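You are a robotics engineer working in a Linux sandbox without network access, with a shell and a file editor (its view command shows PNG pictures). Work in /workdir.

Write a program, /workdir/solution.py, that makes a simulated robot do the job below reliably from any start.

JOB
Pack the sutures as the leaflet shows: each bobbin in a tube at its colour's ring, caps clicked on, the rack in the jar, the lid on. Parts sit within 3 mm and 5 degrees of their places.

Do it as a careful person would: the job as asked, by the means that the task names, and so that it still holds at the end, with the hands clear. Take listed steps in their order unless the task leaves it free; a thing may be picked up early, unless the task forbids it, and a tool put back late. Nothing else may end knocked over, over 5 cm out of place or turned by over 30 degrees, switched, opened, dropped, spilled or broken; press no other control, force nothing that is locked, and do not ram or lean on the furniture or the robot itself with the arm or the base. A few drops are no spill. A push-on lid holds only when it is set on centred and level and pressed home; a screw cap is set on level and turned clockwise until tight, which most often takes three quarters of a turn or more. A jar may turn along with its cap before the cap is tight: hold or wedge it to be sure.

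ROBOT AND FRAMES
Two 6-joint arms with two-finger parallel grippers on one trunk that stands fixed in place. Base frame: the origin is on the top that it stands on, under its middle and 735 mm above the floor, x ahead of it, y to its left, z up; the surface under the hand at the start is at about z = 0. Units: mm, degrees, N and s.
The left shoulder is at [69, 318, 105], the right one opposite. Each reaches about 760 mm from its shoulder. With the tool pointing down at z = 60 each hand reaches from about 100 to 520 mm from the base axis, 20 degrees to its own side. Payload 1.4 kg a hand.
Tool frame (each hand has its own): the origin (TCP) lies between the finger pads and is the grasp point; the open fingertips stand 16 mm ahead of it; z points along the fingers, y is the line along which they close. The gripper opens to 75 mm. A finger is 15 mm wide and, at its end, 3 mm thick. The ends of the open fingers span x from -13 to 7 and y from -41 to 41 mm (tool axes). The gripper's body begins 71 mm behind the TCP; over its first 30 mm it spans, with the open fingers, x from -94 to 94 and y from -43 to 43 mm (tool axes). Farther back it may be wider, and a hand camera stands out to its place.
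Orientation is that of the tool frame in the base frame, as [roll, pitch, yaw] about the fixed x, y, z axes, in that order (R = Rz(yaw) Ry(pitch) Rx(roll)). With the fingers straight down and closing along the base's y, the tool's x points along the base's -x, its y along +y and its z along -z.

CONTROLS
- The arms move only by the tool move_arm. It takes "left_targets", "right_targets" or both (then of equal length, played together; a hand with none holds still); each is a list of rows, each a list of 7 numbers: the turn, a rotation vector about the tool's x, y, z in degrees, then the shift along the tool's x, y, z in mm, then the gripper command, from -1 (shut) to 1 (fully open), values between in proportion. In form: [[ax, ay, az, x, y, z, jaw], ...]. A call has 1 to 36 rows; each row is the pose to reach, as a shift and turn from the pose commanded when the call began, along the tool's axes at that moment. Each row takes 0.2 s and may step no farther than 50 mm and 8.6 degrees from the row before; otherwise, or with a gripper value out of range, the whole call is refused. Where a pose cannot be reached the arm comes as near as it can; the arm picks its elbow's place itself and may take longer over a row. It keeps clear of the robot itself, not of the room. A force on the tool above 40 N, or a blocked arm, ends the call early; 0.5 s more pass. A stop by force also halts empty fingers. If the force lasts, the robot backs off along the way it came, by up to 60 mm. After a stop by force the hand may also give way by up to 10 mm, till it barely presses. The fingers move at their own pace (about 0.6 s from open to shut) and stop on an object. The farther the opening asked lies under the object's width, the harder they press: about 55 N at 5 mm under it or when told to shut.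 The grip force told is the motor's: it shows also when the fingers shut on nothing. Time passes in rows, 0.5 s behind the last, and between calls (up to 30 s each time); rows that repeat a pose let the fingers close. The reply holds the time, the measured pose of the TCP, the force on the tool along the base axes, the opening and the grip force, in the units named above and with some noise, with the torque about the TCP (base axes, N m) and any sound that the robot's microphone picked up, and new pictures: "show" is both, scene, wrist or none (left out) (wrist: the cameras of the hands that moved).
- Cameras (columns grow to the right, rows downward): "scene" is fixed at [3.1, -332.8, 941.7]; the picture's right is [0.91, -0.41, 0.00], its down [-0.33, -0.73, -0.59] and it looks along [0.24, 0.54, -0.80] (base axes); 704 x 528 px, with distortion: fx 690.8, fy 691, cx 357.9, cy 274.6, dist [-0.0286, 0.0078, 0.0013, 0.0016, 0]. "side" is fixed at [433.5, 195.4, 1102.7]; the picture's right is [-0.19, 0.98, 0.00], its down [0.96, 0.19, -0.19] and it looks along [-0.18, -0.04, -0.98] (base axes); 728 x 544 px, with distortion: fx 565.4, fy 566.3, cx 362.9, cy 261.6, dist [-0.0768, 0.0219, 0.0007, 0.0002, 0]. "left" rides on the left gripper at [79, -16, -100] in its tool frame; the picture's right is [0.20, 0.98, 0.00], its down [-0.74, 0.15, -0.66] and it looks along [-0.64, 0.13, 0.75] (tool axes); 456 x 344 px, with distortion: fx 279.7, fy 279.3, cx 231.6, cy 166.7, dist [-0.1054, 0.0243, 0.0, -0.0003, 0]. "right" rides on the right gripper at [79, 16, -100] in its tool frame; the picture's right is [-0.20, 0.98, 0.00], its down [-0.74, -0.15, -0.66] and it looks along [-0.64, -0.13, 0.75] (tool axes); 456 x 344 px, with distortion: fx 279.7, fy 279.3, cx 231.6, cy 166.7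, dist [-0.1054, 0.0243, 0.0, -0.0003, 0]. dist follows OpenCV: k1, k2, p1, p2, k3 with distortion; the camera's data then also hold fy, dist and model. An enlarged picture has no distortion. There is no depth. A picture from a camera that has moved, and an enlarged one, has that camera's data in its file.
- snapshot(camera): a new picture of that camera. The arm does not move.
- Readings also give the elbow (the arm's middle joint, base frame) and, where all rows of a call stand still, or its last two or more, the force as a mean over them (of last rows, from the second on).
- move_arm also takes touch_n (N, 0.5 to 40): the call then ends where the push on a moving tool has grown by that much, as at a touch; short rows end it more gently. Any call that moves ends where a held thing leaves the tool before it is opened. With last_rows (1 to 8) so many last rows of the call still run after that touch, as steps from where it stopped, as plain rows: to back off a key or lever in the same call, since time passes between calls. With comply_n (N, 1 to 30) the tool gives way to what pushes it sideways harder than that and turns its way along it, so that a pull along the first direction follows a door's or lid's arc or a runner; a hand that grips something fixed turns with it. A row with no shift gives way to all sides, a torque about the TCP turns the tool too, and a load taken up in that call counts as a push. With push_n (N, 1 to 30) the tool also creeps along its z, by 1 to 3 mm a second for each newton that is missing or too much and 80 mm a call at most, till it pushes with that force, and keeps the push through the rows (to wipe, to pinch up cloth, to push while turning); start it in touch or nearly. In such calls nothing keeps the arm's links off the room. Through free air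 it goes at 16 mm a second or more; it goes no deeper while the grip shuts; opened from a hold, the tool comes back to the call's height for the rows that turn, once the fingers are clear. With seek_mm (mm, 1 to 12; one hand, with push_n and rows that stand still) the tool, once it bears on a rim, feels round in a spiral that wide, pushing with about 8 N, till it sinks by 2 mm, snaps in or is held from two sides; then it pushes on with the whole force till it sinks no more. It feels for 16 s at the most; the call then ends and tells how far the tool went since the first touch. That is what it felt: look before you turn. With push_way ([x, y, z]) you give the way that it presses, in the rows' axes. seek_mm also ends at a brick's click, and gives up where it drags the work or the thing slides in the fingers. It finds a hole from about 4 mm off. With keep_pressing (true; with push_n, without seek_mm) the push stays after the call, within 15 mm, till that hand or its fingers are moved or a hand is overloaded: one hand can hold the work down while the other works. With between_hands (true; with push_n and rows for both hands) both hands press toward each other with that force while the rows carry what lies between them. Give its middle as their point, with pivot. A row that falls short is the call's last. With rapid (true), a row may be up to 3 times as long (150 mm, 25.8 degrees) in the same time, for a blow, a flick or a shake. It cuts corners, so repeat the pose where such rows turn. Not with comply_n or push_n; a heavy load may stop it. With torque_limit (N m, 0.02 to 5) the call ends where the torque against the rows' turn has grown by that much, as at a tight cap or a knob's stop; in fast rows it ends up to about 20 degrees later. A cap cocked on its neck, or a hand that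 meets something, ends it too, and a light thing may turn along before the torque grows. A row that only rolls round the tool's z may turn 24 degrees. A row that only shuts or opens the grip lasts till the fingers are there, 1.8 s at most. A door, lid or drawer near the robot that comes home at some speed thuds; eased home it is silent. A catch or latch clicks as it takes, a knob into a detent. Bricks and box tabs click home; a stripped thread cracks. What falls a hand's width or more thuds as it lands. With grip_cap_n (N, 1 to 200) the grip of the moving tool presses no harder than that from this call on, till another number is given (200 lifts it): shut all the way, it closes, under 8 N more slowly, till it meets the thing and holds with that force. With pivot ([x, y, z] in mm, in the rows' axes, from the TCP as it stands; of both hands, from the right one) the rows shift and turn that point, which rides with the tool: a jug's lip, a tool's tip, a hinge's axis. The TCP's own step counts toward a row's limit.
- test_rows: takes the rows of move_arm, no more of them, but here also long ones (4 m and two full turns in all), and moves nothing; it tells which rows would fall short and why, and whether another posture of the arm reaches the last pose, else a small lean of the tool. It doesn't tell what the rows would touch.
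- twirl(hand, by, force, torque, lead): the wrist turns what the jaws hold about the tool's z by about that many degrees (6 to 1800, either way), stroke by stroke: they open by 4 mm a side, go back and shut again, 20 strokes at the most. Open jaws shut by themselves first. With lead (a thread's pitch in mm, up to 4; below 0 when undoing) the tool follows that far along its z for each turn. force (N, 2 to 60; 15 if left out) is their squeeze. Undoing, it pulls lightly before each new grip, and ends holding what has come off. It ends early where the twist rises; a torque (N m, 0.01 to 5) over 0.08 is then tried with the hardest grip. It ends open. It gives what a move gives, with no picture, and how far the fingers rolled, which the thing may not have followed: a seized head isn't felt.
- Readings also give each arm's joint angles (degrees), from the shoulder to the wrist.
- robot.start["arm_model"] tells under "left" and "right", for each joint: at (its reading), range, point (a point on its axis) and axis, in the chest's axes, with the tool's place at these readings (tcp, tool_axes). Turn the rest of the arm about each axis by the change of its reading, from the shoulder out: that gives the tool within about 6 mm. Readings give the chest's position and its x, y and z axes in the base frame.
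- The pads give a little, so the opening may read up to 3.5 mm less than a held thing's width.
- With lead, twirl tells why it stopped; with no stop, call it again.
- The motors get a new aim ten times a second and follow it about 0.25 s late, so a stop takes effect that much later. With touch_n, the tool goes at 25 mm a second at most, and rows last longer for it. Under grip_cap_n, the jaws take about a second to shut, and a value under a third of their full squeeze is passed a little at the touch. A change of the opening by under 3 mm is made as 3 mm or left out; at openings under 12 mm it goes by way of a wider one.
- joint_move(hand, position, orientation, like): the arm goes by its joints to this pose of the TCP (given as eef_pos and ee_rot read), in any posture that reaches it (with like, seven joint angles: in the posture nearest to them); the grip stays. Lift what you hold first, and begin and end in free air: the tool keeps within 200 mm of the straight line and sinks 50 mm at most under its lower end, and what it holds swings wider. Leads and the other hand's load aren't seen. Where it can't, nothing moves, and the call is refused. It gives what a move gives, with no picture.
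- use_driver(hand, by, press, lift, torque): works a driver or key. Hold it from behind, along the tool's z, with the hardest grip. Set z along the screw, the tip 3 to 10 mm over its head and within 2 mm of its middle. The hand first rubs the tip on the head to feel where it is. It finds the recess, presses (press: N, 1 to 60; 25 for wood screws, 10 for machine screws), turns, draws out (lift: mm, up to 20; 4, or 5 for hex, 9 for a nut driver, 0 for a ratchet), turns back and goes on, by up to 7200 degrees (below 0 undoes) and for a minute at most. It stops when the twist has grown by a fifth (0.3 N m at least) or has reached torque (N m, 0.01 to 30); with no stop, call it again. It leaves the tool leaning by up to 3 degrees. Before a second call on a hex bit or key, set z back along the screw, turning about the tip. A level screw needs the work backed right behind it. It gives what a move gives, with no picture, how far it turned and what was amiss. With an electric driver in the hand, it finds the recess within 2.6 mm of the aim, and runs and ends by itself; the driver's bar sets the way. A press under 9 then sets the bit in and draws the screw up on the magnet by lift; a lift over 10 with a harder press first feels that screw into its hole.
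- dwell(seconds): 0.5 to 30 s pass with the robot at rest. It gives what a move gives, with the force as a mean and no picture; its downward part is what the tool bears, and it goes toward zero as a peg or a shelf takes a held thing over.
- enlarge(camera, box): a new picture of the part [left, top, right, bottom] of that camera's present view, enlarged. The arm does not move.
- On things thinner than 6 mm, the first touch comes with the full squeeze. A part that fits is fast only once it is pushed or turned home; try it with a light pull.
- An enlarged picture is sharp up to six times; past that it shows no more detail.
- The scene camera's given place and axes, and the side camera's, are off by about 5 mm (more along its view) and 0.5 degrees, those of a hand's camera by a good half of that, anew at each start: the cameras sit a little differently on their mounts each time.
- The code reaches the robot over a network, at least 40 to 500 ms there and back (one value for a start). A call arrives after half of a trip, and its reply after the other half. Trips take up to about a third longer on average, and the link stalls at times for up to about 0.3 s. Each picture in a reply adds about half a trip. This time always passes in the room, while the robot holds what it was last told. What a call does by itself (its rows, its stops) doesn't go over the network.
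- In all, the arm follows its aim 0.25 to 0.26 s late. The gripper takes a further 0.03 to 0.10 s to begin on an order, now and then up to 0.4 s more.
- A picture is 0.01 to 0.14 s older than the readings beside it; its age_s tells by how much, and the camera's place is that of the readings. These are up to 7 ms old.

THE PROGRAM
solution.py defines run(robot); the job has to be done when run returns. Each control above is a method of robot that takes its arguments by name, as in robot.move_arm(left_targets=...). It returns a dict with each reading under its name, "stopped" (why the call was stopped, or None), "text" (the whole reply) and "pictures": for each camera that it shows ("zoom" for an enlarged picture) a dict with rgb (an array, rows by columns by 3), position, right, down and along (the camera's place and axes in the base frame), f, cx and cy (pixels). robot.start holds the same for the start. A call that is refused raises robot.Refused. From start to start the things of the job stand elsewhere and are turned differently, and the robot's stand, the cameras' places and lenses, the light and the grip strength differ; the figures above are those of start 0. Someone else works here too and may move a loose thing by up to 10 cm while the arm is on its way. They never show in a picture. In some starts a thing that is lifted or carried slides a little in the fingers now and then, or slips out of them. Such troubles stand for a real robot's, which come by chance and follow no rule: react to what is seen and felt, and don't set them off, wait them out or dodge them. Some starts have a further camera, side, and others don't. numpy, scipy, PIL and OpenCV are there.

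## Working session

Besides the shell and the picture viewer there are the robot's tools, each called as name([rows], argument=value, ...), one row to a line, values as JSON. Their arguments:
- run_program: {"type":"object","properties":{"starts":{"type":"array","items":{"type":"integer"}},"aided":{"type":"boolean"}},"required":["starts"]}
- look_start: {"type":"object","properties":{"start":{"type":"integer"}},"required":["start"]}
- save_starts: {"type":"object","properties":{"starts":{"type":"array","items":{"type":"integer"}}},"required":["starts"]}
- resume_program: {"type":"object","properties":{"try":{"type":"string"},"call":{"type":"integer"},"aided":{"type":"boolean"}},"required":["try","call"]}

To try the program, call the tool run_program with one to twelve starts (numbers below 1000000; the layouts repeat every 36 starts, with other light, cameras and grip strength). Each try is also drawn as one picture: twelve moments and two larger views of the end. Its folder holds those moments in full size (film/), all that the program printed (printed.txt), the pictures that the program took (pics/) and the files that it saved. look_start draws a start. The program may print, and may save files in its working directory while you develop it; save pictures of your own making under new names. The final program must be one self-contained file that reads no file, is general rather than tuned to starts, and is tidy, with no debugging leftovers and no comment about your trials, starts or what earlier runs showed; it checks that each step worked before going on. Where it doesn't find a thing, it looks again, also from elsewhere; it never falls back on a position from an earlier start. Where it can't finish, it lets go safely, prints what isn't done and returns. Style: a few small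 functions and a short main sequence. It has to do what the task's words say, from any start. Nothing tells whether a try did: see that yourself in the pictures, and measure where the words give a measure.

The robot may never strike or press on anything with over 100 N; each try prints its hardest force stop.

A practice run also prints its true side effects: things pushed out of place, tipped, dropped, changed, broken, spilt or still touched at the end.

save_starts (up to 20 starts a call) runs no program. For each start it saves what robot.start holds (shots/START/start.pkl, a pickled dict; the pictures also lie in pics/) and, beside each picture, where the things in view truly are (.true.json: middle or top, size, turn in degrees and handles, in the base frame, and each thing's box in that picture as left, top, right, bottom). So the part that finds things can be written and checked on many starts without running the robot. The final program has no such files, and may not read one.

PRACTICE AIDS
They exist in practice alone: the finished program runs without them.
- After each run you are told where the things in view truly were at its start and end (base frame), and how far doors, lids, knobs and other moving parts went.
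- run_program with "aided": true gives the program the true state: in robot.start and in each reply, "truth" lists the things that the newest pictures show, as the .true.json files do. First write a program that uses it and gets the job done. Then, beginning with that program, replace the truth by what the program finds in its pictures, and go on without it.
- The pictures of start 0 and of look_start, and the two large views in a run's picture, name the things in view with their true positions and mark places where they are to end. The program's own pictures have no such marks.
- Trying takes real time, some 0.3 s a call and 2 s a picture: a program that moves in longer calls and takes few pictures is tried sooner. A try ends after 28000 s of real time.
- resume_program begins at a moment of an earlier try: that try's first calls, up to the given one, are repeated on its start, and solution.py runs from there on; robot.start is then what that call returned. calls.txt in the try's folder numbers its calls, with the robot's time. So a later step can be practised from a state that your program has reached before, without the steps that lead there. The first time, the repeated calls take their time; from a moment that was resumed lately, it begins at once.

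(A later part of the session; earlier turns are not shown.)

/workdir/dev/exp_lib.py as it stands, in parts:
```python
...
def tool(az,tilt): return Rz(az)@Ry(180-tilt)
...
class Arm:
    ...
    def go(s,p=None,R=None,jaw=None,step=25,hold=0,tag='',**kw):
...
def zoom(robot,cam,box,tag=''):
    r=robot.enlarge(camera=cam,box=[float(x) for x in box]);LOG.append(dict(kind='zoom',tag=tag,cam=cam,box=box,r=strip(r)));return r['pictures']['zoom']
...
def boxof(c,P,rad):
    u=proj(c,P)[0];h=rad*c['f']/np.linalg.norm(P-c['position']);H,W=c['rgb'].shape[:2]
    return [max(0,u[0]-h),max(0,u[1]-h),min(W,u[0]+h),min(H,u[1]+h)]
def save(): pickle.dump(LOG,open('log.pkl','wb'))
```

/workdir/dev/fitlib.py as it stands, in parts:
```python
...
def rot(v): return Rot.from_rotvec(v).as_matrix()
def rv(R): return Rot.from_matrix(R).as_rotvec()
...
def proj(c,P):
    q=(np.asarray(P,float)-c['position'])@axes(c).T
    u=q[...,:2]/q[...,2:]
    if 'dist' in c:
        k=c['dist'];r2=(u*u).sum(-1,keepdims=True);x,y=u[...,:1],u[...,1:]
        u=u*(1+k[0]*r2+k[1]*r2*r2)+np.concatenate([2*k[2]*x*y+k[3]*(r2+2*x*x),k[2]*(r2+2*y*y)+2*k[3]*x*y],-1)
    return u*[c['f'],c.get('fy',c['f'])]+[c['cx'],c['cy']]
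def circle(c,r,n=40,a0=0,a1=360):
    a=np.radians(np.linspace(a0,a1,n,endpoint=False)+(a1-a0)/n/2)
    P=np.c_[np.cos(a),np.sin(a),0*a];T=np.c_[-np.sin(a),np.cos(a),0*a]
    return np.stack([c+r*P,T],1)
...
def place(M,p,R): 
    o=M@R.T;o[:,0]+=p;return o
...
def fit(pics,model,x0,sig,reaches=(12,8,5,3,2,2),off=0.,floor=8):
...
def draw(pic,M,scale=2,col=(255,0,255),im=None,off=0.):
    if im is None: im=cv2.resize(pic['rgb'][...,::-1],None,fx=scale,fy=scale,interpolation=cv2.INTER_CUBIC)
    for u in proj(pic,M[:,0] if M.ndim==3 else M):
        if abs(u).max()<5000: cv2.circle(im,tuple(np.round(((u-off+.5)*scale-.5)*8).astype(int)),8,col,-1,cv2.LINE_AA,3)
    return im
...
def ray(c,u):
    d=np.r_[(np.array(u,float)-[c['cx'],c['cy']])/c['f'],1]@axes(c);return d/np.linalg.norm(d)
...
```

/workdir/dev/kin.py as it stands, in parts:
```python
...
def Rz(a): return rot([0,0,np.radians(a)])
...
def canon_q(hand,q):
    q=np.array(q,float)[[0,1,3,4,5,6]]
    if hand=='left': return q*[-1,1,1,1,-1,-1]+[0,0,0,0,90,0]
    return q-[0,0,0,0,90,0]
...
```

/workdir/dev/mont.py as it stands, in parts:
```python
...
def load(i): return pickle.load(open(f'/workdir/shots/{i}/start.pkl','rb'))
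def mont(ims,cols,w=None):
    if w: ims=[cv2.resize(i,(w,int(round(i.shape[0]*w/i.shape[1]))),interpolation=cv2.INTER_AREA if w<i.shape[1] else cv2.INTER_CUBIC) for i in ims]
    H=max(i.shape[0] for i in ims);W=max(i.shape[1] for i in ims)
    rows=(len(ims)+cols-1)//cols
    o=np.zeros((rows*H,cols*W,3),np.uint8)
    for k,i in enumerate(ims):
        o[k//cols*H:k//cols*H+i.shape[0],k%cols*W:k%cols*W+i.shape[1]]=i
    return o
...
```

View /workdir/view/r1.png

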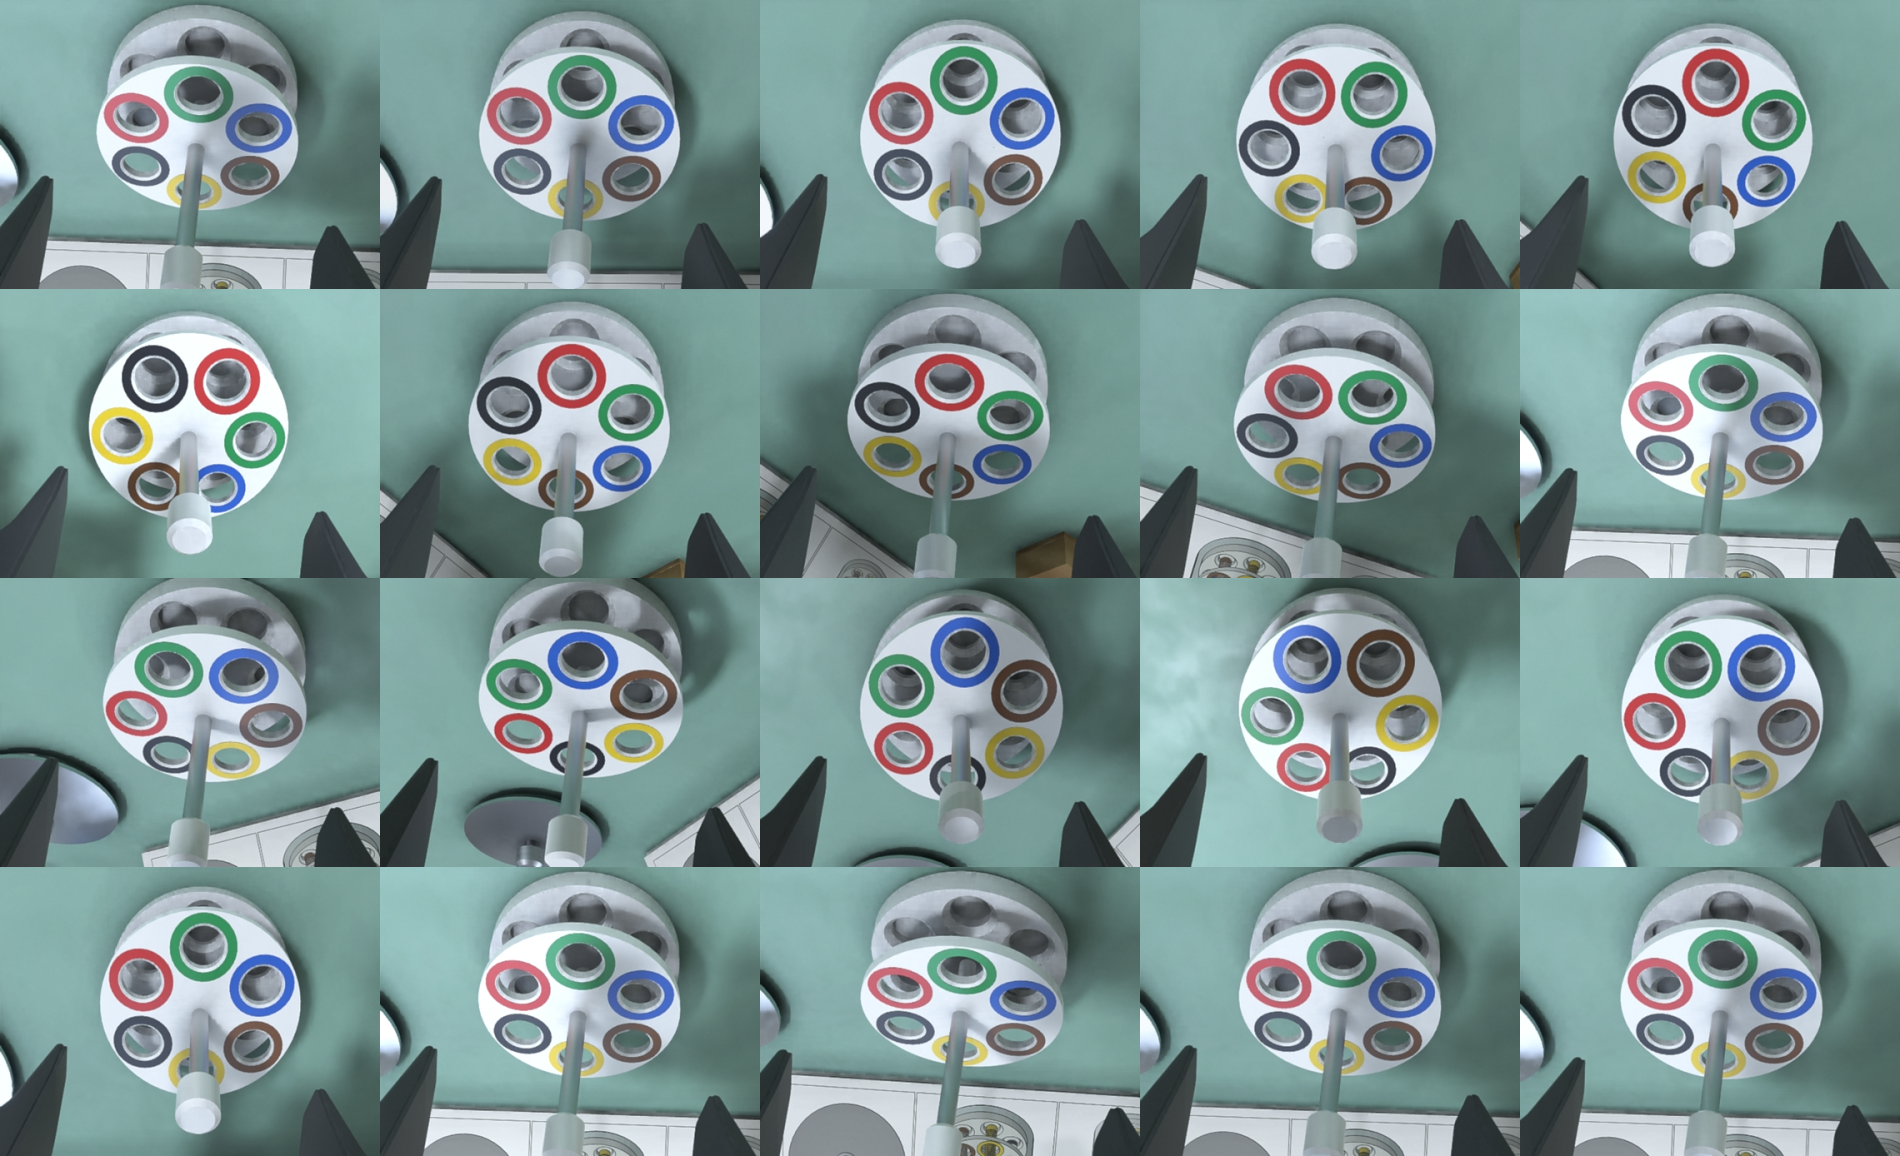

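```bash
cd /workdir; cat >> dev/fitlib.py <<'E'
def shift_search(pic,M,span,blur=2.,step=2):
    img=cv2.GaussianBlur(pic['rgb'].astype(np.float32),(0,0),blur)
    gx,gy=cv2.Sobel(img,-1,1,0)/8,cv2.Sobel(img,-1,0,1)/8
    u=proj(pic,M[:,0]);t=proj(pic,M[:,0]+.1*M[:,1])-u;a=np.arctan2(-t[:,0],t[:,1])
    b=np.round(a/np.pi*8).astype(int)%8;S=0
    for k in range(8):
        g=np.minimum(np.linalg.norm(gx*np.cos(k*np.pi/8)+gy*np.sin(k*np.pi/8),axis=2),15)
        g=np.pad(g-.5*np.minimum(np.sqrt((gx*gx+gy*gy).sum(2)),15),span+300)
        for x,y in np.clip(np.round(u[b==k]).astype(int),-290,[img.shape[1]+290,img.shape[0]+290])+300:
            S=S+g[y:y+2*span+1:step,x:x+2*span+1:step]
    i=np.unravel_index(S.argmax(),S.shape)
    return np.array(i[::-1])*step-span,S.max()/len(u)
E
cat > dev/g2.py <<'E'
import sys; sys.path.insert(0,'/workdir/dev')
from fitlib import *; from mont import mont,load
from kin import canon_q,Rz
np.set_printoptions(precision=2,suppress=True,linewidth=170)
TR={0:(222,218,-71),1:(374,206,83),2:(280,105,-29),7:(259,161,-153)}
def rack(R0=31.2,ro=14.4,ri=10.3):
    return np.concatenate([circle(np.array([R0*np.cos(k*np.pi/3),R0*np.sin(k*np.pi/3),0]),r,24) for k in range(6) for r in (ro,ri)])
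if __name__=='__main__':
  out={}
  for st in TR:
    L=[e for e in pickle.load(open(f'/workdir/runs/005_start{st}/log.pkl','rb'))]
    c0=np.array([*TR[st][:2],45.]);R0=Rz(TR[st][2]);res=[]
    for mv,e in zip(L[1::2],L[2::2]):
        p=e['r']['pictures']['zoom']
        d,s=shift_search(p,place(rack(),c0,R0),90)
        dist=np.linalg.norm(c0-p['position']);c1=p['position']+ray(p,proj(p,c0)+d)*dist
        m=lambda x,pic,k:place(rack(),x[:3],rot(x[3:6])@R0)
        x,i=fit([p],m,[*c1,0,0,0],[20]*3+[.1]*3,reaches=(5,5,4,3,2,2))
        m2=lambda x,pic,k:place(rack(31.2,x[6],x[7]),x[:3],rot(x[3:6])@R0)
        y,j=fit([p],m2,[*x,14.4,10.3],[20]*3+[.1]*3+[1,1],reaches=(2,2,2))
        if st==1: print(e['tag'],y[:3]-c0,np.degrees(y[3:6]),y[6:],'%.2f %.2f'%(j['rms'],j['frac']),j['sd'][:3],np.degrees(j['sd'][3:6]))
        res.append((mv,p,y,j['frac']))
    out[st]=res
  pickle.dump(out,open('/workdir/dev/g2.pkl','wb'))
E
time python3 dev/g2.py
```

```text
rack [-8.97  1.15 -4.72] [-2.5   2.34 -1.12] [14.5  10.21] 0.51 0.26 [0.37 0.06 0.39] [0.2  0.18 0.15]
rack [-9.57  2.23 -5.28] [-3.38  1.85 -0.09] [14.67 10.43] 0.45 0.30 [0.21 0.04 0.32] [0.21 0.21 0.12]
rack [-8.33 11.04 -3.37] [ 3.71 -2.27  1.17] [14.41  9.97] 0.47 0.27 [0.16 0.05 0.35] [0.3  0.34 0.1 ]
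rack [-11.78   4.33  -7.36] [-2.37 -3.57  0.83] [14.71 10.35] 0.43 0.31 [0.15 0.1  0.41] [0.25 0.34 0.09]
rack [-4.96 -5.09 -9.26] [3.76 3.79 2.05] [14.15 10.39] 0.49 0.24 [0.11 0.15 0.4 ] [0.3  0.36 0.11]
rack [11.25 -7.74 -0.75] [ 1.17  0.53 -0.56] [14.2  10.39] 0.47 0.24 [0.07 0.19 0.43] [0.35 0.29 0.12]
rack [  1.46 -14.04  -5.03] [-3.86  1.24 -0.36] [14.44 10.25] 0.51 0.24 [0.18 0.24 0.45] [0.22 0.24 0.13]
rack [  0.6  -12.02  -3.57] [-1.03  2.06 -1.9 ] [14.55 10.16] 0.48 0.25 [0.25 0.26 0.37] [0.18 0.15 0.13]
rack [-7.41 -1.52 -5.05] [ 1.65  0.2  -0.48] [14.63 10.46] 0.53 0.22 [0.35 0.15 0.38] [0.18 0.22 0.14]
rack [-5.02  2.62 -8.34] [-1.79  1.02  1.11] [14.8  10.19] 0.50 0.29 [0.32 0.06 0.34] [0.15 0.19 0.15]
rack [-8.97  7.74 -9.43] [ 0.15 -0.88  0.7 ] [14.68 10.49] 0.39 0.32 [0.25 0.23 0.35] [0.15 0.19 0.09]
rack [-1.81 13.48 -6.23] [ 3.41  2.99 -1.2 ] [14.34 10.65] 0.51 0.26 [0.13 0.29 0.34] [0.15 0.18 0.13]
rack [ 0.28 12.2  -6.36] [ 2.81 -3.84  2.54] [14.36 10.12] 0.47 0.23 [0.09 0.13 0.36] [0.33 0.31 0.1 ]
rack [-4.62 12.42 -5.98] [ 1.32 -2.61  0.63] [14.59 10.43] 0.37 0.34 [0.04 0.14 0.35] [0.33 0.35 0.11]
rack [ 1.98 19.02 -4.73] [ 0.19  1.76 -1.93] [14.53 10.38] 0.44 0.33 [0.15 0.1  0.39] [0.33 0.28 0.11]
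rack [-8.51 10.81 -2.04] [ 5.54 -0.35  1.09] [14.7  10.24] 0.47 0.23 [0.16 0.06 0.36] [0.35 0.31 0.12]
rack [-12.82  -0.35   1.13] [-0.89  2.06 -1.84] [14.13 10.11] 0.48 0.23 [0.34 0.09 0.35] [0.17 0.19 0.12]
rack [-12.52   3.16   0.49] [ 0.51  1.53 -0.47] [14.41 10.31] 0.51 0.23 [0.5  0.1  0.35] [0.14 0.15 0.14]
rack [-5.6   2.47 -9.29] [-0.33  1.37  0.23] [14.98 10.5 ] 0.44 0.27 [0.39 0.05 0.42] [0.21 0.19 0.17]
play [-4.11  2.71 -9.37] [-2.08  0.91  1.35] [14.82 10.34] 0.47 0.29 [0.39 0.05 0.45] [0.19 0.19 0.13]
play [-8.56 -2.88 -3.6 ] [-0.78  2.41  0.48] [14.54 10.43] 0.52 0.25 [0.38 0.08 0.39] [0.16 0.2  0.12]
play [ -3.73   1.28 -10.31] [-0.02 -1.42  2.34] [14.89 10.43] 0.45 0.32 [0.32 0.06 0.32] [0.16 0.19 0.14]
play [-6.1   2.95 -7.33] [-1.6   1.58  0.54] [14.66 10.2 ] 0.49 0.29 [0.36 0.06 0.38] [0.17 0.19 0.13]
play [-8.1  -1.37 -4.54] [ 0.02  1.44 -0.15] [14.54 10.14] 0.46 0.27 [0.35 0.09 0.36] [0.15 0.17 0.1 ]
play [-5.01 -3.62 -9.27] [ 0.31 -2.1  -0.22] [14.68 10.12] 0.53 0.27 [0.35 0.08 0.37] [0.18 0.19 0.13]
play [-13.07  -2.06   1.69] [-1.06  2.71 -0.07] [14.19 10.32] 0.48 0.24 [0.34 0.07 0.36] [0.17 0.17 0.12]
play [ -2.96   2.78 -11.95] [ 0.68 -1.    1.31] [14.73 10.36] 0.49 0.29 [0.31 0.06 0.32] [0.17 0.17 0.12]
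play [-4.39  2.22 -9.73] [-1.62 -1.01  1.36] [14.78 10.57] 0.48 0.35 [0.29 0.05 0.32] [0.17 0.16 0.12]
play [-8.38  2.69 -5.66] [-2.28  2.99 -1.59] [14.6  10.31] 0.50 0.28 [0.29 0.06 0.31] [0.18 0.17 0.13]
play [-7.25 -2.47 -7.03] [-0.26 -1.96 -0.56] [14.67 10.29] 0.45 0.28 [0.31 0.08 0.31] [0.16 0.19 0.13]
play [-4.12  1.8  -9.78] [-0.78  1.29  0.7 ] [14.93 10.41] 0.43 0.29 [0.32 0.05 0.34] [0.16 0.18 0.14]
real	0m13.809s
user	0m13.093s
sys	0m0.912s
```

```bash
cd /workdir; python3 - <<'E'
import sys; sys.path.insert(0,'/workdir/dev')
from g2 import *
ims=[]
for st in TR:
    L=[e for e in pickle.load(open(f'/workdir/runs/005_start{st}/log.pkl','rb'))]
    p=L[6]['r']['pictures']['zoom'];c0=np.array([*TR[st][:2],45.])
    r=[(shift_search(p,place(rack(),c0,Rz(TR[st][2]+a)),90),a) for a in range(0,60,5)]
    print([(round(x[0][1],1),x[1]) for x in r])
    (d,s),a=max(r,key=lambda x:x[0][1])
    dist=np.linalg.norm(c0-p['position']);c1=p['position']+ray(p,proj(p,c0)+d)*dist
    ims.append(draw(p,place(rack(),c1,Rz(TR[st][2]+a)),1))
cv2.imwrite('view/a.png',mont(ims,4))
E
```

```text
[(np.float64(2.8), 0), (np.float64(2.9), 5), (np.float64(2.6), 10), (np.float64(2.8), 15), (np.float64(3.8), 20), (np.float64(4.6), 25), (np.float64(6.5), 30), (np.float64(4.5), 35), (np.float64(3.8), 40), (np.float64(2.8), 45), (np.float64(2.7), 50), (np.float64(2.9), 55)]
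[(np.float64(3.1), 0), (np.float64(3.0), 5), (np.float64(2.8), 10), (np.float64(3.4), 15), (np.float64(4.4), 20), (np.float64(5.2), 25), (np.float64(6.4), 30), (np.float64(4.6), 35), (np.float64(3.8), 40), (np.float64(3.0), 45), (np.float64(3.1), 50), (np.float64(3.0), 55)]
[(np.float64(3.2), 0), (np.float64(3.2), 5), (np.float64(3.2), 10), (np.float64(2.9), 15), (np.float64(3.8), 20), (np.float64(4.7), 25), (np.float64(5.3), 30), (np.float64(5.6), 35), (np.float64(4.9), 40), (np.float64(4.0), 45), (np.float64(3.2), 50), (np.float64(3.2), 55)]
[(np.float64(3.3), 0), (np.float64(2.9), 5), (np.float64(2.7), 10), (np.float64(3.5), 15), (np.float64(4.3), 20), (np.float64(5.1), 25), (np.float64(6.5), 30), (np.float64(4.7), 35), (np.float64(3.9), 40), (np.float64(2.9), 45), (np.float64(3.0), 50), (np.float64(3.1), 55)]
```

View /workdir/view/a.png

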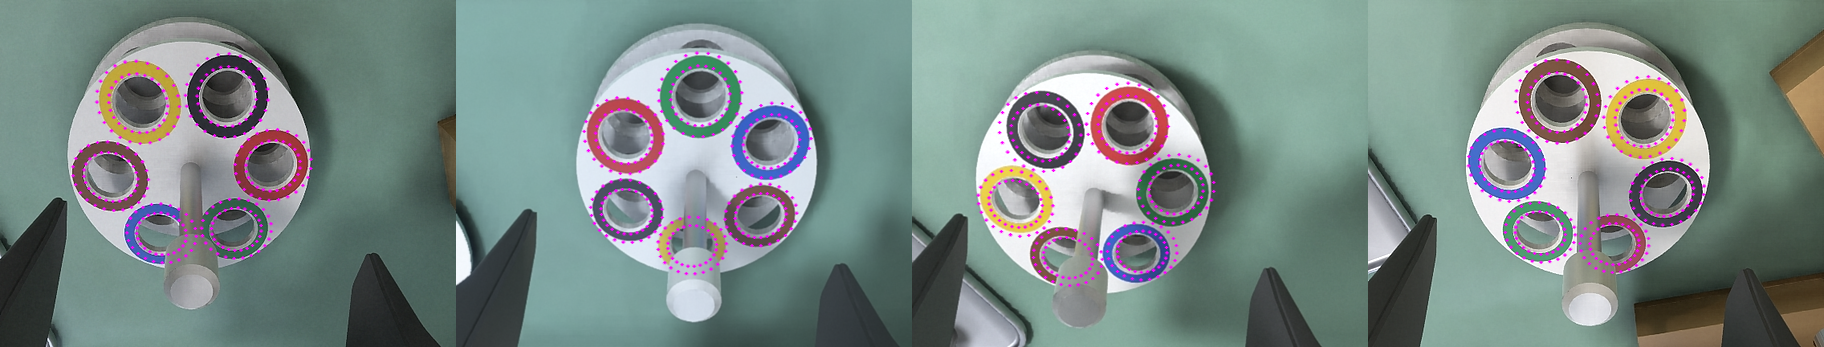

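```bash
cd /workdir; sed -i 's/R0=Rz(TR\[st\]\[2\])/R0=Rz(TR[st][2]+30)/; s/reaches=(5,5,4,3,2,2)/reaches=(6,5,4,4,3,2,2)/' dev/g2.py; python3 dev/g2.py
```

```text
rack [ 2.53  2.77 -2.53] [ 1.44 -0.69  0.21] [14.45 10.25] 0.24 0.91 [0.15 0.03 0.14] [0.07 0.08 0.05]
rack [ 2.76  3.7  -3.13] [ 1.44 -0.67  0.07] [14.42 10.3 ] 0.15 0.94 [0.1  0.02 0.14] [0.09 0.09 0.04]
rack [ 2.27  4.49 -3.31] [ 1.48 -0.57 -0.23] [14.39 10.32] 0.14 0.91 [0.07 0.02 0.14] [0.11 0.13 0.04]
rack [ 1.44  3.83 -3.21] [ 1.4 -0.4 -0.2] [14.38 10.32] 0.16 0.93 [0.07 0.04 0.15] [0.12 0.12 0.05]
rack [ 0.62  3.15 -3.71] [ 1.36 -0.28 -0.2 ] [14.37 10.33] 0.11 0.91 [0.04 0.06 0.14] [0.13 0.13 0.04]
rack [ 0.52  2.67 -4.21] [ 1.27 -0.3  -0.18] [14.37 10.34] 0.14 0.92 [0.02 0.07 0.15] [0.12 0.12 0.04]
rack [ 1.69  1.69 -2.43] [ 1.31 -0.58 -0.31] [14.39 10.31] 0.14 0.96 [0.07 0.08 0.14] [0.09 0.09 0.04]
rack [ 1.18  0.84 -1.22] [ 1.15 -0.74 -0.05] [14.4  10.28] 0.20 0.95 [0.09 0.11 0.14] [0.07 0.07 0.05]
rack [ 2.77  3.42 -1.47] [ 1.24 -0.73  0.34] [14.43 10.27] 0.21 0.95 [0.14 0.06 0.14] [0.07 0.07 0.05]
rack [ 2.78  4.2  -2.75] [ 1.36 -0.66  0.42] [14.44 10.26] 0.24 0.91 [0.15 0.03 0.14] [0.07 0.08 0.05]
rack [ 3.02  5.24 -4.17] [ 1.49 -0.54  0.29] [14.44 10.25] 0.22 0.91 [0.12 0.09 0.14] [0.07 0.08 0.05]
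rack [ 2.57  4.13 -5.48] [ 1.49 -0.55 -0.12] [14.41 10.29] 0.20 0.94 [0.05 0.13 0.14] [0.07 0.07 0.05]
rack [ 4.31  3.27 -2.55] [ 1.35 -0.79 -0.28] [14.4  10.32] 0.13 0.93 [0.04 0.06 0.14] [0.12 0.12 0.04]
rack [ 4.73  1.19 -2.47] [ 1.26 -0.91 -0.5 ] [14.39 10.33] 0.14 0.93 [0.02 0.07 0.14] [0.11 0.11 0.04]
rack [ 3.61  4.08 -2.81] [ 1.41 -0.68 -0.2 ] [14.4  10.32] 0.17 0.93 [0.06 0.04 0.14] [0.11 0.12 0.04]
rack [ 2.33  4.45 -3.09] [ 1.45 -0.58 -0.2 ] [14.39 10.32] 0.15 0.91 [0.07 0.02 0.14] [0.12 0.14 0.04]
rack [ 2.81  3.68 -2.8 ] [ 1.38 -0.7   0.33] [14.43 10.28] 0.22 0.93 [0.15 0.03 0.14] [0.07 0.08 0.05]
rack [ 2.29  4.   -1.94] [ 1.37 -0.66  0.54] [14.47 10.17] 0.25 0.94 [0.22 0.04 0.15] [0.06 0.06 0.06]
rack [ 2.69  4.36 -2.8 ] [ 1.37 -0.65  0.43] [14.44 10.25] 0.24 0.93 [0.15 0.03 0.14] [0.07 0.08 0.05]
play [ 2.76  4.34 -2.69] [ 1.37 -0.66  0.43] [14.43 10.27] 0.21 0.92 [0.13 0.03 0.14] [0.07 0.08 0.05]
play [ 2.32  3.06 -2.74] [ 1.42 -0.65  0.19] [14.43 10.27] 0.22 0.92 [0.14 0.03 0.14] [0.07 0.08 0.05]
play [ 2.16  3.17 -2.4 ] [ 1.42 -0.71  0.19] [14.44 10.25] 0.25 0.93 [0.16 0.03 0.15] [0.07 0.08 0.05]
play [ 2.88  4.58 -2.74] [ 1.38 -0.68  0.44] [14.44 10.26] 0.21 0.92 [0.15 0.03 0.14] [0.07 0.08 0.05]
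play [ 2.5   4.63 -3.04] [ 1.4  -0.6   0.44] [14.44 10.27] 0.23 0.93 [0.15 0.03 0.14] [0.07 0.08 0.05]
play [ 2.54  3.33 -2.61] [ 1.43 -0.7   0.22] [14.43 10.26] 0.23 0.93 [0.15 0.03 0.14] [0.07 0.08 0.05]
play [ 2.76  2.88 -2.61] [ 1.43 -0.76  0.22] [14.44 10.26] 0.23 0.92 [0.15 0.02 0.14] [0.07 0.08 0.05]
play [ 2.8   4.41 -2.6 ] [ 1.35 -0.7   0.41] [14.44 10.26] 0.22 0.92 [0.15 0.03 0.14] [0.07 0.08 0.05]
play [ 2.92  4.15 -2.63] [ 1.37 -0.67  0.36] [14.42 10.27] 0.21 0.93 [0.14 0.03 0.14] [0.07 0.08 0.05]
play [ 2.7   4.34 -2.57] [ 1.36 -0.67  0.41] [14.44 10.26] 0.21 0.93 [0.14 0.03 0.14] [0.07 0.08 0.05]
play [ 2.44  3.81 -2.57] [ 1.36 -0.7   0.38] [14.41 10.25] 0.24 0.93 [0.15 0.03 0.14] [0.07 0.08 0.05]
play [ 2.74  3.62 -2.56] [ 1.38 -0.68  0.32] [14.44 10.26] 0.22 0.93 [0.14 0.03 0.14] [0.07 0.08 0.05]
```

```bash
cd /workdir; cat > dev/g3.py <<'E'
import sys; sys.path.insert(0,'/workdir/dev')
from fitlib import *; from kin import *
from g2 import TR
from scipy.optimize import least_squares
np.set_printoptions(precision=2,suppress=True,linewidth=170)
out=pickle.load(open('/workdir/dev/g2.pkl','rb'))
for st,res in out.items():
    c0=np.array([*TR[st][:2],45.])
    print('start',st)
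    D=[]
    for mv,p,y,f in res:
        if f<.6: continue
        q=canon_q('left',mv['r']['left_joint angles']);pr=np.array(mv['r']['left_eef_pos']);Rr=Rot.from_euler('xyz',mv['r']['left_ee_rot'],degrees=True).as_matrix()
        # rack in tool frame
        D.append((q,pr,Rr,Rr.T@(y[:3]-pr),Rr.T@rot(y[3:6]),y,mv['tag']))
    def resid(x,show=False):
        o=[]
        for q,pr,Rr,t,Q,y,tag in D:
            p0,R0=fk('left',q);p1,R1=fk('left',q+np.r_[0,x[:5]]);Rt=R1@R0.T@Rr;pt=pr+p1-p0
            e=pt+Rt@(t+x[5:8])-x[8:11];w=np.degrees(rv(Rt@rot(np.radians(x[12:15]))@Q@Rz(-x[11])))
            o+=[*e,*(w*4)]
            if show and st in(0,2): print(tag,q.round(0),'raw',y[:3]-c0,np.degrees(y[3:6]),'res',e,w)
        return np.r_[o,x[5:8]/6,x[12:15]/.6]
    s=least_squares(resid,np.r_[np.zeros(8),c0,0,0,0,0]);resid(s.x,True)
    r=s.fun[:-6].reshape(-1,6)
    print('off',s.x[:5],'cam',s.x[5:8],s.x[12:15],'rack',s.x[8:11]-c0,s.x[11],'rms',r.std(0)/[1,1,1,4,4,4],len(D))
E
python3 dev/g3.py | grep -v '^play' | cut -c1-200
```

```text
start 0
rack [-30. -44. 128.  76.  -1.  -3.] raw [ -4.47 -15.19   1.17] [-2.84 -1.14 -2.2 ] res [ 0.17  0.31 -0.38] [0.08 0.03 0.11]
rack [-29. -28. 122.  76.  -0.  -2.] raw [ -3.66 -14.88  -0.77] [-3.35 -1.21 -1.92] res [ 0.55 -0.26  0.24] [-0.16 -0.11  0.04]
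rack [-28. -14. 114.  80.   0.  -1.] raw [ -4.44 -13.51  -3.53] [-3.51 -0.91 -1.61] res [0.1  0.57 0.  ] [-0.06  0.09 -0.08]
rack [-24. -15. 114.  81.   0. -28.] raw [ -3.18 -14.75  -2.87] [-3.46 -1.18 -1.54] res [-0.45  0.73  0.15] [ 0.04  0.12 -0.02]
rack [-22. -16. 115.  81.  -0. -54.] raw [ -0.91 -15.36  -2.42] [-3.42 -1.38 -1.58] res [-0.67  0.84 -0.03] [ 0.06  0.23 -0.04]
rack [-19. -18. 116.  82.  -0. -82.] raw [  1.63 -15.12  -2.04] [-3.25 -1.68 -1.54] res [-0.8   1.01 -0.37] [ 0.16  0.22 -0.01]
rack [-35. -22. 116.  82.  -9. -68.] raw [ -3.45 -19.01  -3.1 ] [-3.67 -0.62 -1.88] res [ 0.14 -0.64  0.17] [-0.09  0.05 -0.2 ]
rack [-53. -24. 118.  84. -20. -86.] raw [ -9.02 -21.23  -5.4 ] [-3.82  0.69 -1.67] res [-0.36 -2.2   0.45] [-0.36  0.11 -0.1 ]
rack [-48. -37. 125.  79. -16. -49.] raw [ -8.12 -19.88  -1.59] [-3.66  0.02 -1.92] res [ 0.39 -1.43  0.72] [-0.39 -0.1   0.1 ]
rack [-30. -44. 128.  76.  -1.  -3.] raw [ -4.8  -16.11   1.79] [-3.07 -1.26 -2.36] res [-0.09 -0.63  0.2 ] [-0.14 -0.1  -0.05]
rack [ -9. -39. 126.  79.  14.  46.] raw [ 0.41 -8.83  2.35] [-2.25 -2.55 -2.1 ] res [-0.08  1.04 -0.3 ] [ 0.08 -0.1  -0.02]
rack [ -0. -26. 120.  85.  20.  86.] raw [ 2.92 -4.32  0.1 ] [-1.97 -2.93 -1.64] res [-0.9   1.81 -0.48] [ 0.13  0.07 -0.06]
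rack [-34. -18. 115.  82.  -0.  53.] raw [ -4.74 -11.33  -3.39] [-3.44 -0.68 -1.6 ] res [-0.02 -0.06  0.11] [-0.2   0.03 -0.08]
rack [-35. -20. 118.  83.   0.  82.] raw [ -3.68 -11.21  -2.65] [-3.47 -0.68 -1.76] res [-0.54 -0.78  0.33] [-0.31  0.11 -0.23]
rack [-32. -15. 114.  81.   0.  26.] raw [ -5.28 -12.29  -3.61] [-3.53 -0.74 -1.51] res [0.01 0.26 0.04] [-0.17  0.03 -0.  ]
rack [-28. -14. 113.  81.  -0.  -1.] raw [ -4.61 -13.56  -3.49] [-3.52 -0.91 -1.57] res [-0.17  0.53 -0.  ] [-0.08  0.1  -0.06]
rack [-30. -44. 127.  77.  -1.  -4.] raw [ -4.95 -15.92   0.79] [-2.83 -0.94 -2.32] res [-0.31 -0.26 -0.83] [ 0.09  0.23 -0.01]
rack [-52. -62. 128.  86. -13. -23.] raw [ -7.7  -13.61   2.09] [-2.09 -0.13 -1.84] res [3.59 5.16 0.25] [ 0.74 -0.08  0.67]
rack [-30. -44. 128.  76.  -1.  -2.] raw [ -6.15 -19.46   2.17] [-3.28 -1.26 -2.64] res [-1.35 -4.08  0.37] [-0.36 -0.09 -0.34]
off [-0.07  0.72  2.1  -2.3  -0.89] cam [-3.48  2.63 -4.69] [-0.23 -0.23 -0.62] rack [-9.61  3.17 -0.57] -0.07495493903929477 rms [0.77 1.4  0.42 0.21 0.15 0.16] 31
start 1
off [-0.16  0.33  0.08  1.4  -0.5 ] cam [-0.83 -1.41  0.22] [ 0.15 -0.07  0.24] rack [-1.24 -3.61 -4.09] 0.02945844050407244 rms [0.29 0.6  0.19 0.03 0.05 0.1 ] 31
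start 2
rack [-43. -18. 116.  62.  -0.  -2.] raw [  1.43 -21.41   7.8 ] [-3.43 -3.2   2.06] res [ 0.03 -0.16  0.01] [-0.   -0.06  0.03]
rack [-42.  -4. 103.  70.   0.  -1.] raw [  1.41 -22.35   1.81] [-3.09 -3.5   1.99] res [ 0.2  -0.86 -0.24] [-0.04 -0.04 -0.08]
rack [-42.  10.  90.  80.   0.  -1.] raw [ -0.44 -21.32  -3.33] [-2.51 -3.61  1.8 ] res [-1.01 -0.15  0.1 ] [ 0.17  0.17 -0.21]
rack [-40.  10.  90.  80.   0. -28.] raw [  4.07 -20.14  -3.43] [-2.37 -3.82  2.07] res [-0.2   0.41  0.11] [0.06 0.18 0.07]
rack [-38.   8.  92.  80.   0. -56.] raw [  7.54 -17.9   -3.07] [-2.18 -3.88  2.05] res [-0.11  0.58 -0.01] [-0.02  0.23  0.05]
rack [-37.   6.  95.  80.   0. -85.] raw [  9.64 -14.88  -2.13] [-1.95 -3.94  2.03] res [-0.15  0.44  0.21] [-0.03  0.18  0.04]
rack [-47.   2.  97.  77.  -9. -65.] raw [  6.17 -22.44   0.53] [-3.17 -3.88  1.75] res [-0.2  -0.87  0.31] [-0.05  0.02 -0.23]
rack [-57.  -2. 102.  75. -19. -75.] raw [  3.2  -25.73   2.97] [-4.27 -3.52  1.76] res [ 0.17 -1.2   0.51] [-0.12 -0.05 -0.11]
rack [-43. -18. 116.  62.  -1.  -2.] raw [  1.83 -21.02   7.85] [-3.53 -3.18  2.14] res [ 0.43  0.34 -0.03] [-0.07 -0.05  0.11]
rack [-33. -15. 113.  66.  12.  37.] raw [  1.46 -15.7    5.26] [-2.47 -3.08  2.06] res [ 0.3   0.41 -0.3 ] [-0.06  0.06  0.07]
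rack [-26.  -5. 104.  75.  19.  74.] raw [  0.58 -10.54   0.65] [-1.57 -3.04  1.94] res [ 0.    0.51 -0.39] [-0.12  0.1   0.06]
rack [-46.   7.  94.  79.   0.  56.] raw [ -4.77 -17.42  -1.92] [-2.81 -3.21  2.  ] res [-0.46  0.25  0.1 ] [ 0.12  0.11 -0.02]
rack [-46.   4.  96.  80.   0.  85.] raw [ -5.   -15.09  -0.79] [-2.82 -3.21  1.79] res [-0.84 -0.56  0.44] [-0.    0.01 -0.22]
rack [-44.   9.  91.  80.   0.  28.] raw [ -2.58 -19.58  -2.55] [-2.78 -3.46  2.09] res [-0.05  0.35  0.25] [0.08 0.09 0.07]
rack [-42.  10.  90.  80.   0.  -0.] raw [  0.39 -20.65  -3.18] [-2.59 -3.64  2.07] res [-0.22  0.43  0.18] [0.09 0.15 0.05]
rack [-43. -18. 115.  63.  -1.  -2.] raw [  2.44 -21.65   8.01] [-3.56 -3.44  1.85] res [ 0.89 -0.27  0.31] [-0.14 -0.28 -0.19]
rack [-45. -39. 126.  62.  -2.  -4.] raw [  1.84 -19.9   15.47] [-3.81 -2.72  2.11] res [0.07 1.28 0.08] [0.12 0.   0.19]
rack [-43. -18. 116.  62.  -0.  -1.] raw [  1.88 -20.88   7.62] [-3.4  -3.16  2.15] res [ 0.58  0.44 -0.26] [ 0.05 -0.04  0.11]
off [-0.05 -0.53  4.93  0.52  2.93] cam [ 2.35  4.52 -3.34] [-0.08  0.28 -0.24] rack [-18.73   0.2    4.53] -0.6568755095679462 rms [0.42 0.55 0.22 0.07 0.1  0.12] 30
start 7
off [ 0.12 -0.05  0.57 -0.35 -2.31] cam [-1.89  2.25  2.41] [-0.5  -0.21  0.12] rack [ 0.44 -0.17 -2.61] 0.1508679851088134 rms [0.34 0.41 0.48 0.08 0.09 0.14] 31
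```

```bash
cd /workdir; cat dev/exp_lib.py - > solution.py <<'E'
import builtins
OUT=open('out.txt','w')
def print(*a): builtins.print(*a,file=OUT,flush=True)
def truth(robot,name):
    return [np.array(t['centre']) for t in robot.start['truth'] if t['name']==name]
def aim(hand,P,az,tilt,dist,up=12):
    R=tool(az,tilt);sg=-1 if hand=='left' else 1
    cam=np.array([79,16*sg,-100.]);al=np.array([-.644,-.132*sg,.754]);dn=np.array([-.738,-.15*sg,-.657])
    d=al*np.cos(np.radians(up))-dn*np.sin(np.radians(up))
    return P-R@(cam+d*dist),R
def run(robot):
    S=robot.start['pictures']
    a=Arm(robot,'left');b=Arm(robot,'right')
    def campose(a):
        h=a.hand;c=S[h];R0=Rot.from_euler('xyz',robot.start[h+'_ee_rot'],degrees=True).as_matrix();M=a.R@R0.T
        return dict(c,position=a.p+M@(c['position']-robot.start[h+'_eef_pos']),right=M@c['right'],down=M@c['down'],along=M@c['along'])
    def look(a,P,az,t,dist,rads,tag,up=14):
        p,R=aim(a.hand,P,az,t,dist,up)
        r=a.go(p,R,tag=tag)
        for rad in rads: zoom(robot,a.hand,boxof(campose(a),P,rad),tag)
    a.go(a.p+[0,0,40],tool(30,20),tag='up')
    T=truth(robot,'suture tube');B=truth(robot,'suture bobbin')
    look(a,T[3]+[0,0,10],15,20,190,[130,45],'tube')
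    look(a,T[3]+[0,0,10],60,10,190,[130,45],'tube')
    look(a,B[2]+[0,0,10],15,20,190,[130,45],'bobbin')
    look(a,B[2]+[0,0,10],60,10,190,[130,45],'bobbin')
    a.go([250,200,190],tool(-30,20))
    c=truth(robot,'tube cap')[0]
    look(a,c+[0,-40,0],-60,20,260,[110,35],'cap')
    look(a,c+[0,-40,0],-60,35,330,[110,35],'cap')
    # show the left hand to the scene camera
    cs=S['scene']
    P=np.array([330,100,200.]);v=P-cs['position'];v/=np.linalg.norm(v)
    a.go(P,tool(-30,30))
    y=-v*np.sign(v[1]);y=v;z=np.array([.8,-.3,-.5]);z-=y*(y@z);z/=np.linalg.norm(z);R=np.c_[np.cross(y,z),y,z]
    for k in (1,):
        a.go(P,R,jaw=-1,hold=3,tag='show')
        zoom(robot,'scene',boxof(cs,a.p+a.R@[-10,0,-60],110),'hand')
        zoom(robot,'scene',boxof(cs,a.p+a.R@[-10,0,-20],50),'hand')
    x=-v;y=np.cross(z,x);R=np.c_[x,y,z]
    a.go(P,R,jaw=-0.5,hold=3,tag='show')
    zoom(robot,'scene',boxof(cs,a.p+a.R@[-10,0,-60],110),'hand')
    zoom(robot,'scene',boxof(cs,a.p+a.R@[0,0,-20],50),'hand')
    a.go([330,330,190],tool(0,20))
    for j in (1,0,-.5,-1):
        a.go(jaw=j,hold=3,tag='jaw');zoom(robot,'left',[130,70,330,220] if j<0 else [100,60,360,255],'jaw')
    J=truth(robot,'soaking jar')[0];Ld=truth(robot,'steel lid')[0]
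    b.go([300,-330,200],tool(0,30))
    look(b,J,25,20,330,[100],'jar',up=5)
    look(b,J,25,40,330,[100],'jar',up=5)
    b.go([250,-200,230],tool(45,35))
    look(b,Ld,45,35,300,[70],'lid')
    save()
E
```

```text
(no output)
```

run_program(starts=[1], aided=true)

```text
start 1: the program ran to its end; ended at 63 s after 44 calls; force stops 0; side effects: none; picture: runs/006_start1/film.png
truly, at the start (base frame, mm): tube rack middle [374.0, 206.0, 59.0], turned 83.0 degrees; suture tube middle [363.0, 577.0, 41.0], turned 10.0 degrees; suture bobbin middle [224.0, 439.0, 35.0], turned -3.0 degrees; suture tube middle [370.0, 538.0, 41.0], turned 10.0 degrees; suture bobbin middle [230.0, 558.0, 35.0], turned -3.0 degrees; suture tube middle [378.0, 498.0, 41.0], turned 10.0 degrees; suture bobbin middle [220.0, 359.0, 35.0], turned -3.0 degrees; suture tube middle [385.0, 459.0, 41.0], turned 10.0 degrees; suture bobbin middle [228.0, 518.0, 35.0], turned -3.0 degrees; suture tube middle [392.0, 420.0, 41.0], turned 10.0 degrees; suture bobbin middle [222.0, 399.0, 35.0], turned -3.0 degrees; suture tube middle [399.0, 380.0, 41.0], turned 10.0 degrees; suture bobbin middle [226.0, 479.0, 35.0], turned -3.0 degrees; soaking jar middle [474.0, -119.0, 67.0], turned 72.0 degrees; steel lid middle [413.0, 34.0, 19.0], turned 12.0 degrees; tube cap middle [144.0, 91.0, 12.0], turned 6.0 degrees
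truly, at the end (base frame, mm): tube rack middle [374.0, 206.0, 59.0], turned 83.0 degrees; suture tube middle [363.0, 577.0, 41.0], turned 10.0 degrees; suture bobbin middle [224.0, 439.0, 35.0], turned -3.0 degrees; suture tube middle [370.0, 538.0, 41.0], turned 10.0 degrees; suture bobbin middle [230.0, 558.0, 35.0], turned -3.0 degrees; suture tube middle [378.0, 498.0, 41.0], turned 10.0 degrees; suture bobbin middle [220.0, 359.0, 35.0], turned -3.0 degrees; suture tube middle [385.0, 459.0, 41.0], turned 10.0 degrees; suture bobbin middle [228.0, 518.0, 35.0], turned -3.0 degrees; suture tube middle [392.0, 420.0, 41.0], turned 10.0 degrees; suture bobbin middle [222.0, 399.0, 35.0], turned -3.0 degrees; suture tube middle [399.0, 380.0, 41.0], turned 10.0 degrees; suture bobbin middle [226.0, 479.0, 35.0], turned -3.0 degrees; soaking jar middle [474.0, -119.0, 67.0], turned 72.0 degrees; steel lid middle [413.0, 34.0, 19.0], turned 12.0 degrees; tube cap middle [144.0, 91.0, 12.0], turned 6.0 degrees
```

```bash
cd /workdir; cut -c1-150 runs/006_start1/out.txt | grep -v 'tube\|bobbin'; python3 - <<'E'
import sys; sys.path.insert(0,'/workdir/dev')
from fitlib import *; from mont import mont
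L=pickle.load(open('runs/006_start1/log.pkl','rb'))
g=lambda *t:[e['r']['pictures']['zoom']['rgb'][...,::-1] for e in L if e['kind']=='zoom' and e['tag'] in t]
cv2.imwrite('view/a.png',mont(g('tube','bobbin','cap')+g('jar','lid')+g('jaw')[2:3],4))
cv2.imwrite('view/b.png',mont(g('hand'),2))
E
```

```text
up left t 1.9 cmd [158.3 539.8 172. ] err [-0.3  0.  -0.7] [ 0.1  0.3 -0.2] F [1.0, 1.2, -0.6] open 75.1 
 left t 19.5 cmd [250. 200. 190.] err [19.5  9.7 -0.2] [-0.4  0.6  3.2] F [-1.7, 1.3, -2.1] open 75.1 
cap left t 22.0 cmd [ 97.3 116.2 122.9] err [22.8  0.8  3.5] [-0.5  0.8  2.7] F [0.2, 0.1, 0.7] open 75.1 
cap left t 24.6 cmd [ 48.1 188.6 131.6] err [19.7 -2.1  2.6] [-0.3  0.6  2.5] F [0.7, 1.2, -3.6] open 75.1 
 left t 29.0 cmd [330. 100. 200.] err [24.  13.3  1. ] [-0.7  0.5  2.3] F [-2.7, 1.8, -3.3] open 75.1 
show left t 32.2 cmd [330. 100. 200.] err [24.9 13.9 -0.5] [-0.2  0.4  2.8] F [0.9, -0.5, 0.8] open 0.0 
show left t 36.5 cmd [330. 100. 200.] err [24.7 14.7 -0.4] [ 9.1 -8.1  0.6] F [-2.7, 0.5, -0.8] open 19.1 
 left t 41.8 cmd [330. 330. 190.] err [21.4 12.5 36.9] [ 8.9 -7.9  0.5] F [3.7, -0.6, 2.9] open 19.1 
jaw left t 43.9 cmd [330. 330. 190.] err [21.1 12.8 36.9] [ 9.2 -8.   0.5] F [0.7, 0.1, 0.0] open 75.1 
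jaw left t 46.2 cmd [330. 330. 190.] err [21.1 12.8 36.9] [ 9.2 -8.   0.6] F [0.4, 1.0, -0.2] open 38.0 
jaw left t 48.6 cmd [330. 330. 190.] err [21.1 12.9 36.8] [ 9.2 -8.   0.6] F [-0.3, -0.6, 1.1] open 19.1 
jaw left t 51.0 cmd [330. 330. 190.] err [21.1 12.9 36.8] [ 9.2 -8.   0.6] F [0.0, 0.5, 0.8] open 0.0 
 right t 53.5 cmd [ 300. -330.  200.] err [ 0.2 -0.8 -0.4] [ 0.1  0.2 -0.2] F [1.7, -0.4, 2.1] open 75.1 
jar right t 55.8 cmd [ 317.6 -166.5  185.6] err [-0.4  0.2  0.5] [ 0.1 -0.2  0. ] F [-1.9, -1.6, -3.0] open 75.1 
jar right t 57.7 cmd [ 289.7 -179.5  123.1] err [ 0.7 -0.1  0.3] [0.  0.1 0.2] F [1.7, 0.1, 1.8] open 75.1 
 right t 60.1 cmd [ 250. -200.  230.] err [-0.2 -0.7 -0.2] [-0.2 -0.  -0.2] F [-0.6, -0.2, -3.7] open 75.1 
lid right t 62.6 cmd [305.2 -57.4 124.4] err [-1.  -1.   0.3] [-0.1  0.1  0.1] F [-1.8, -1.8, -0.7] open 75.1 
```

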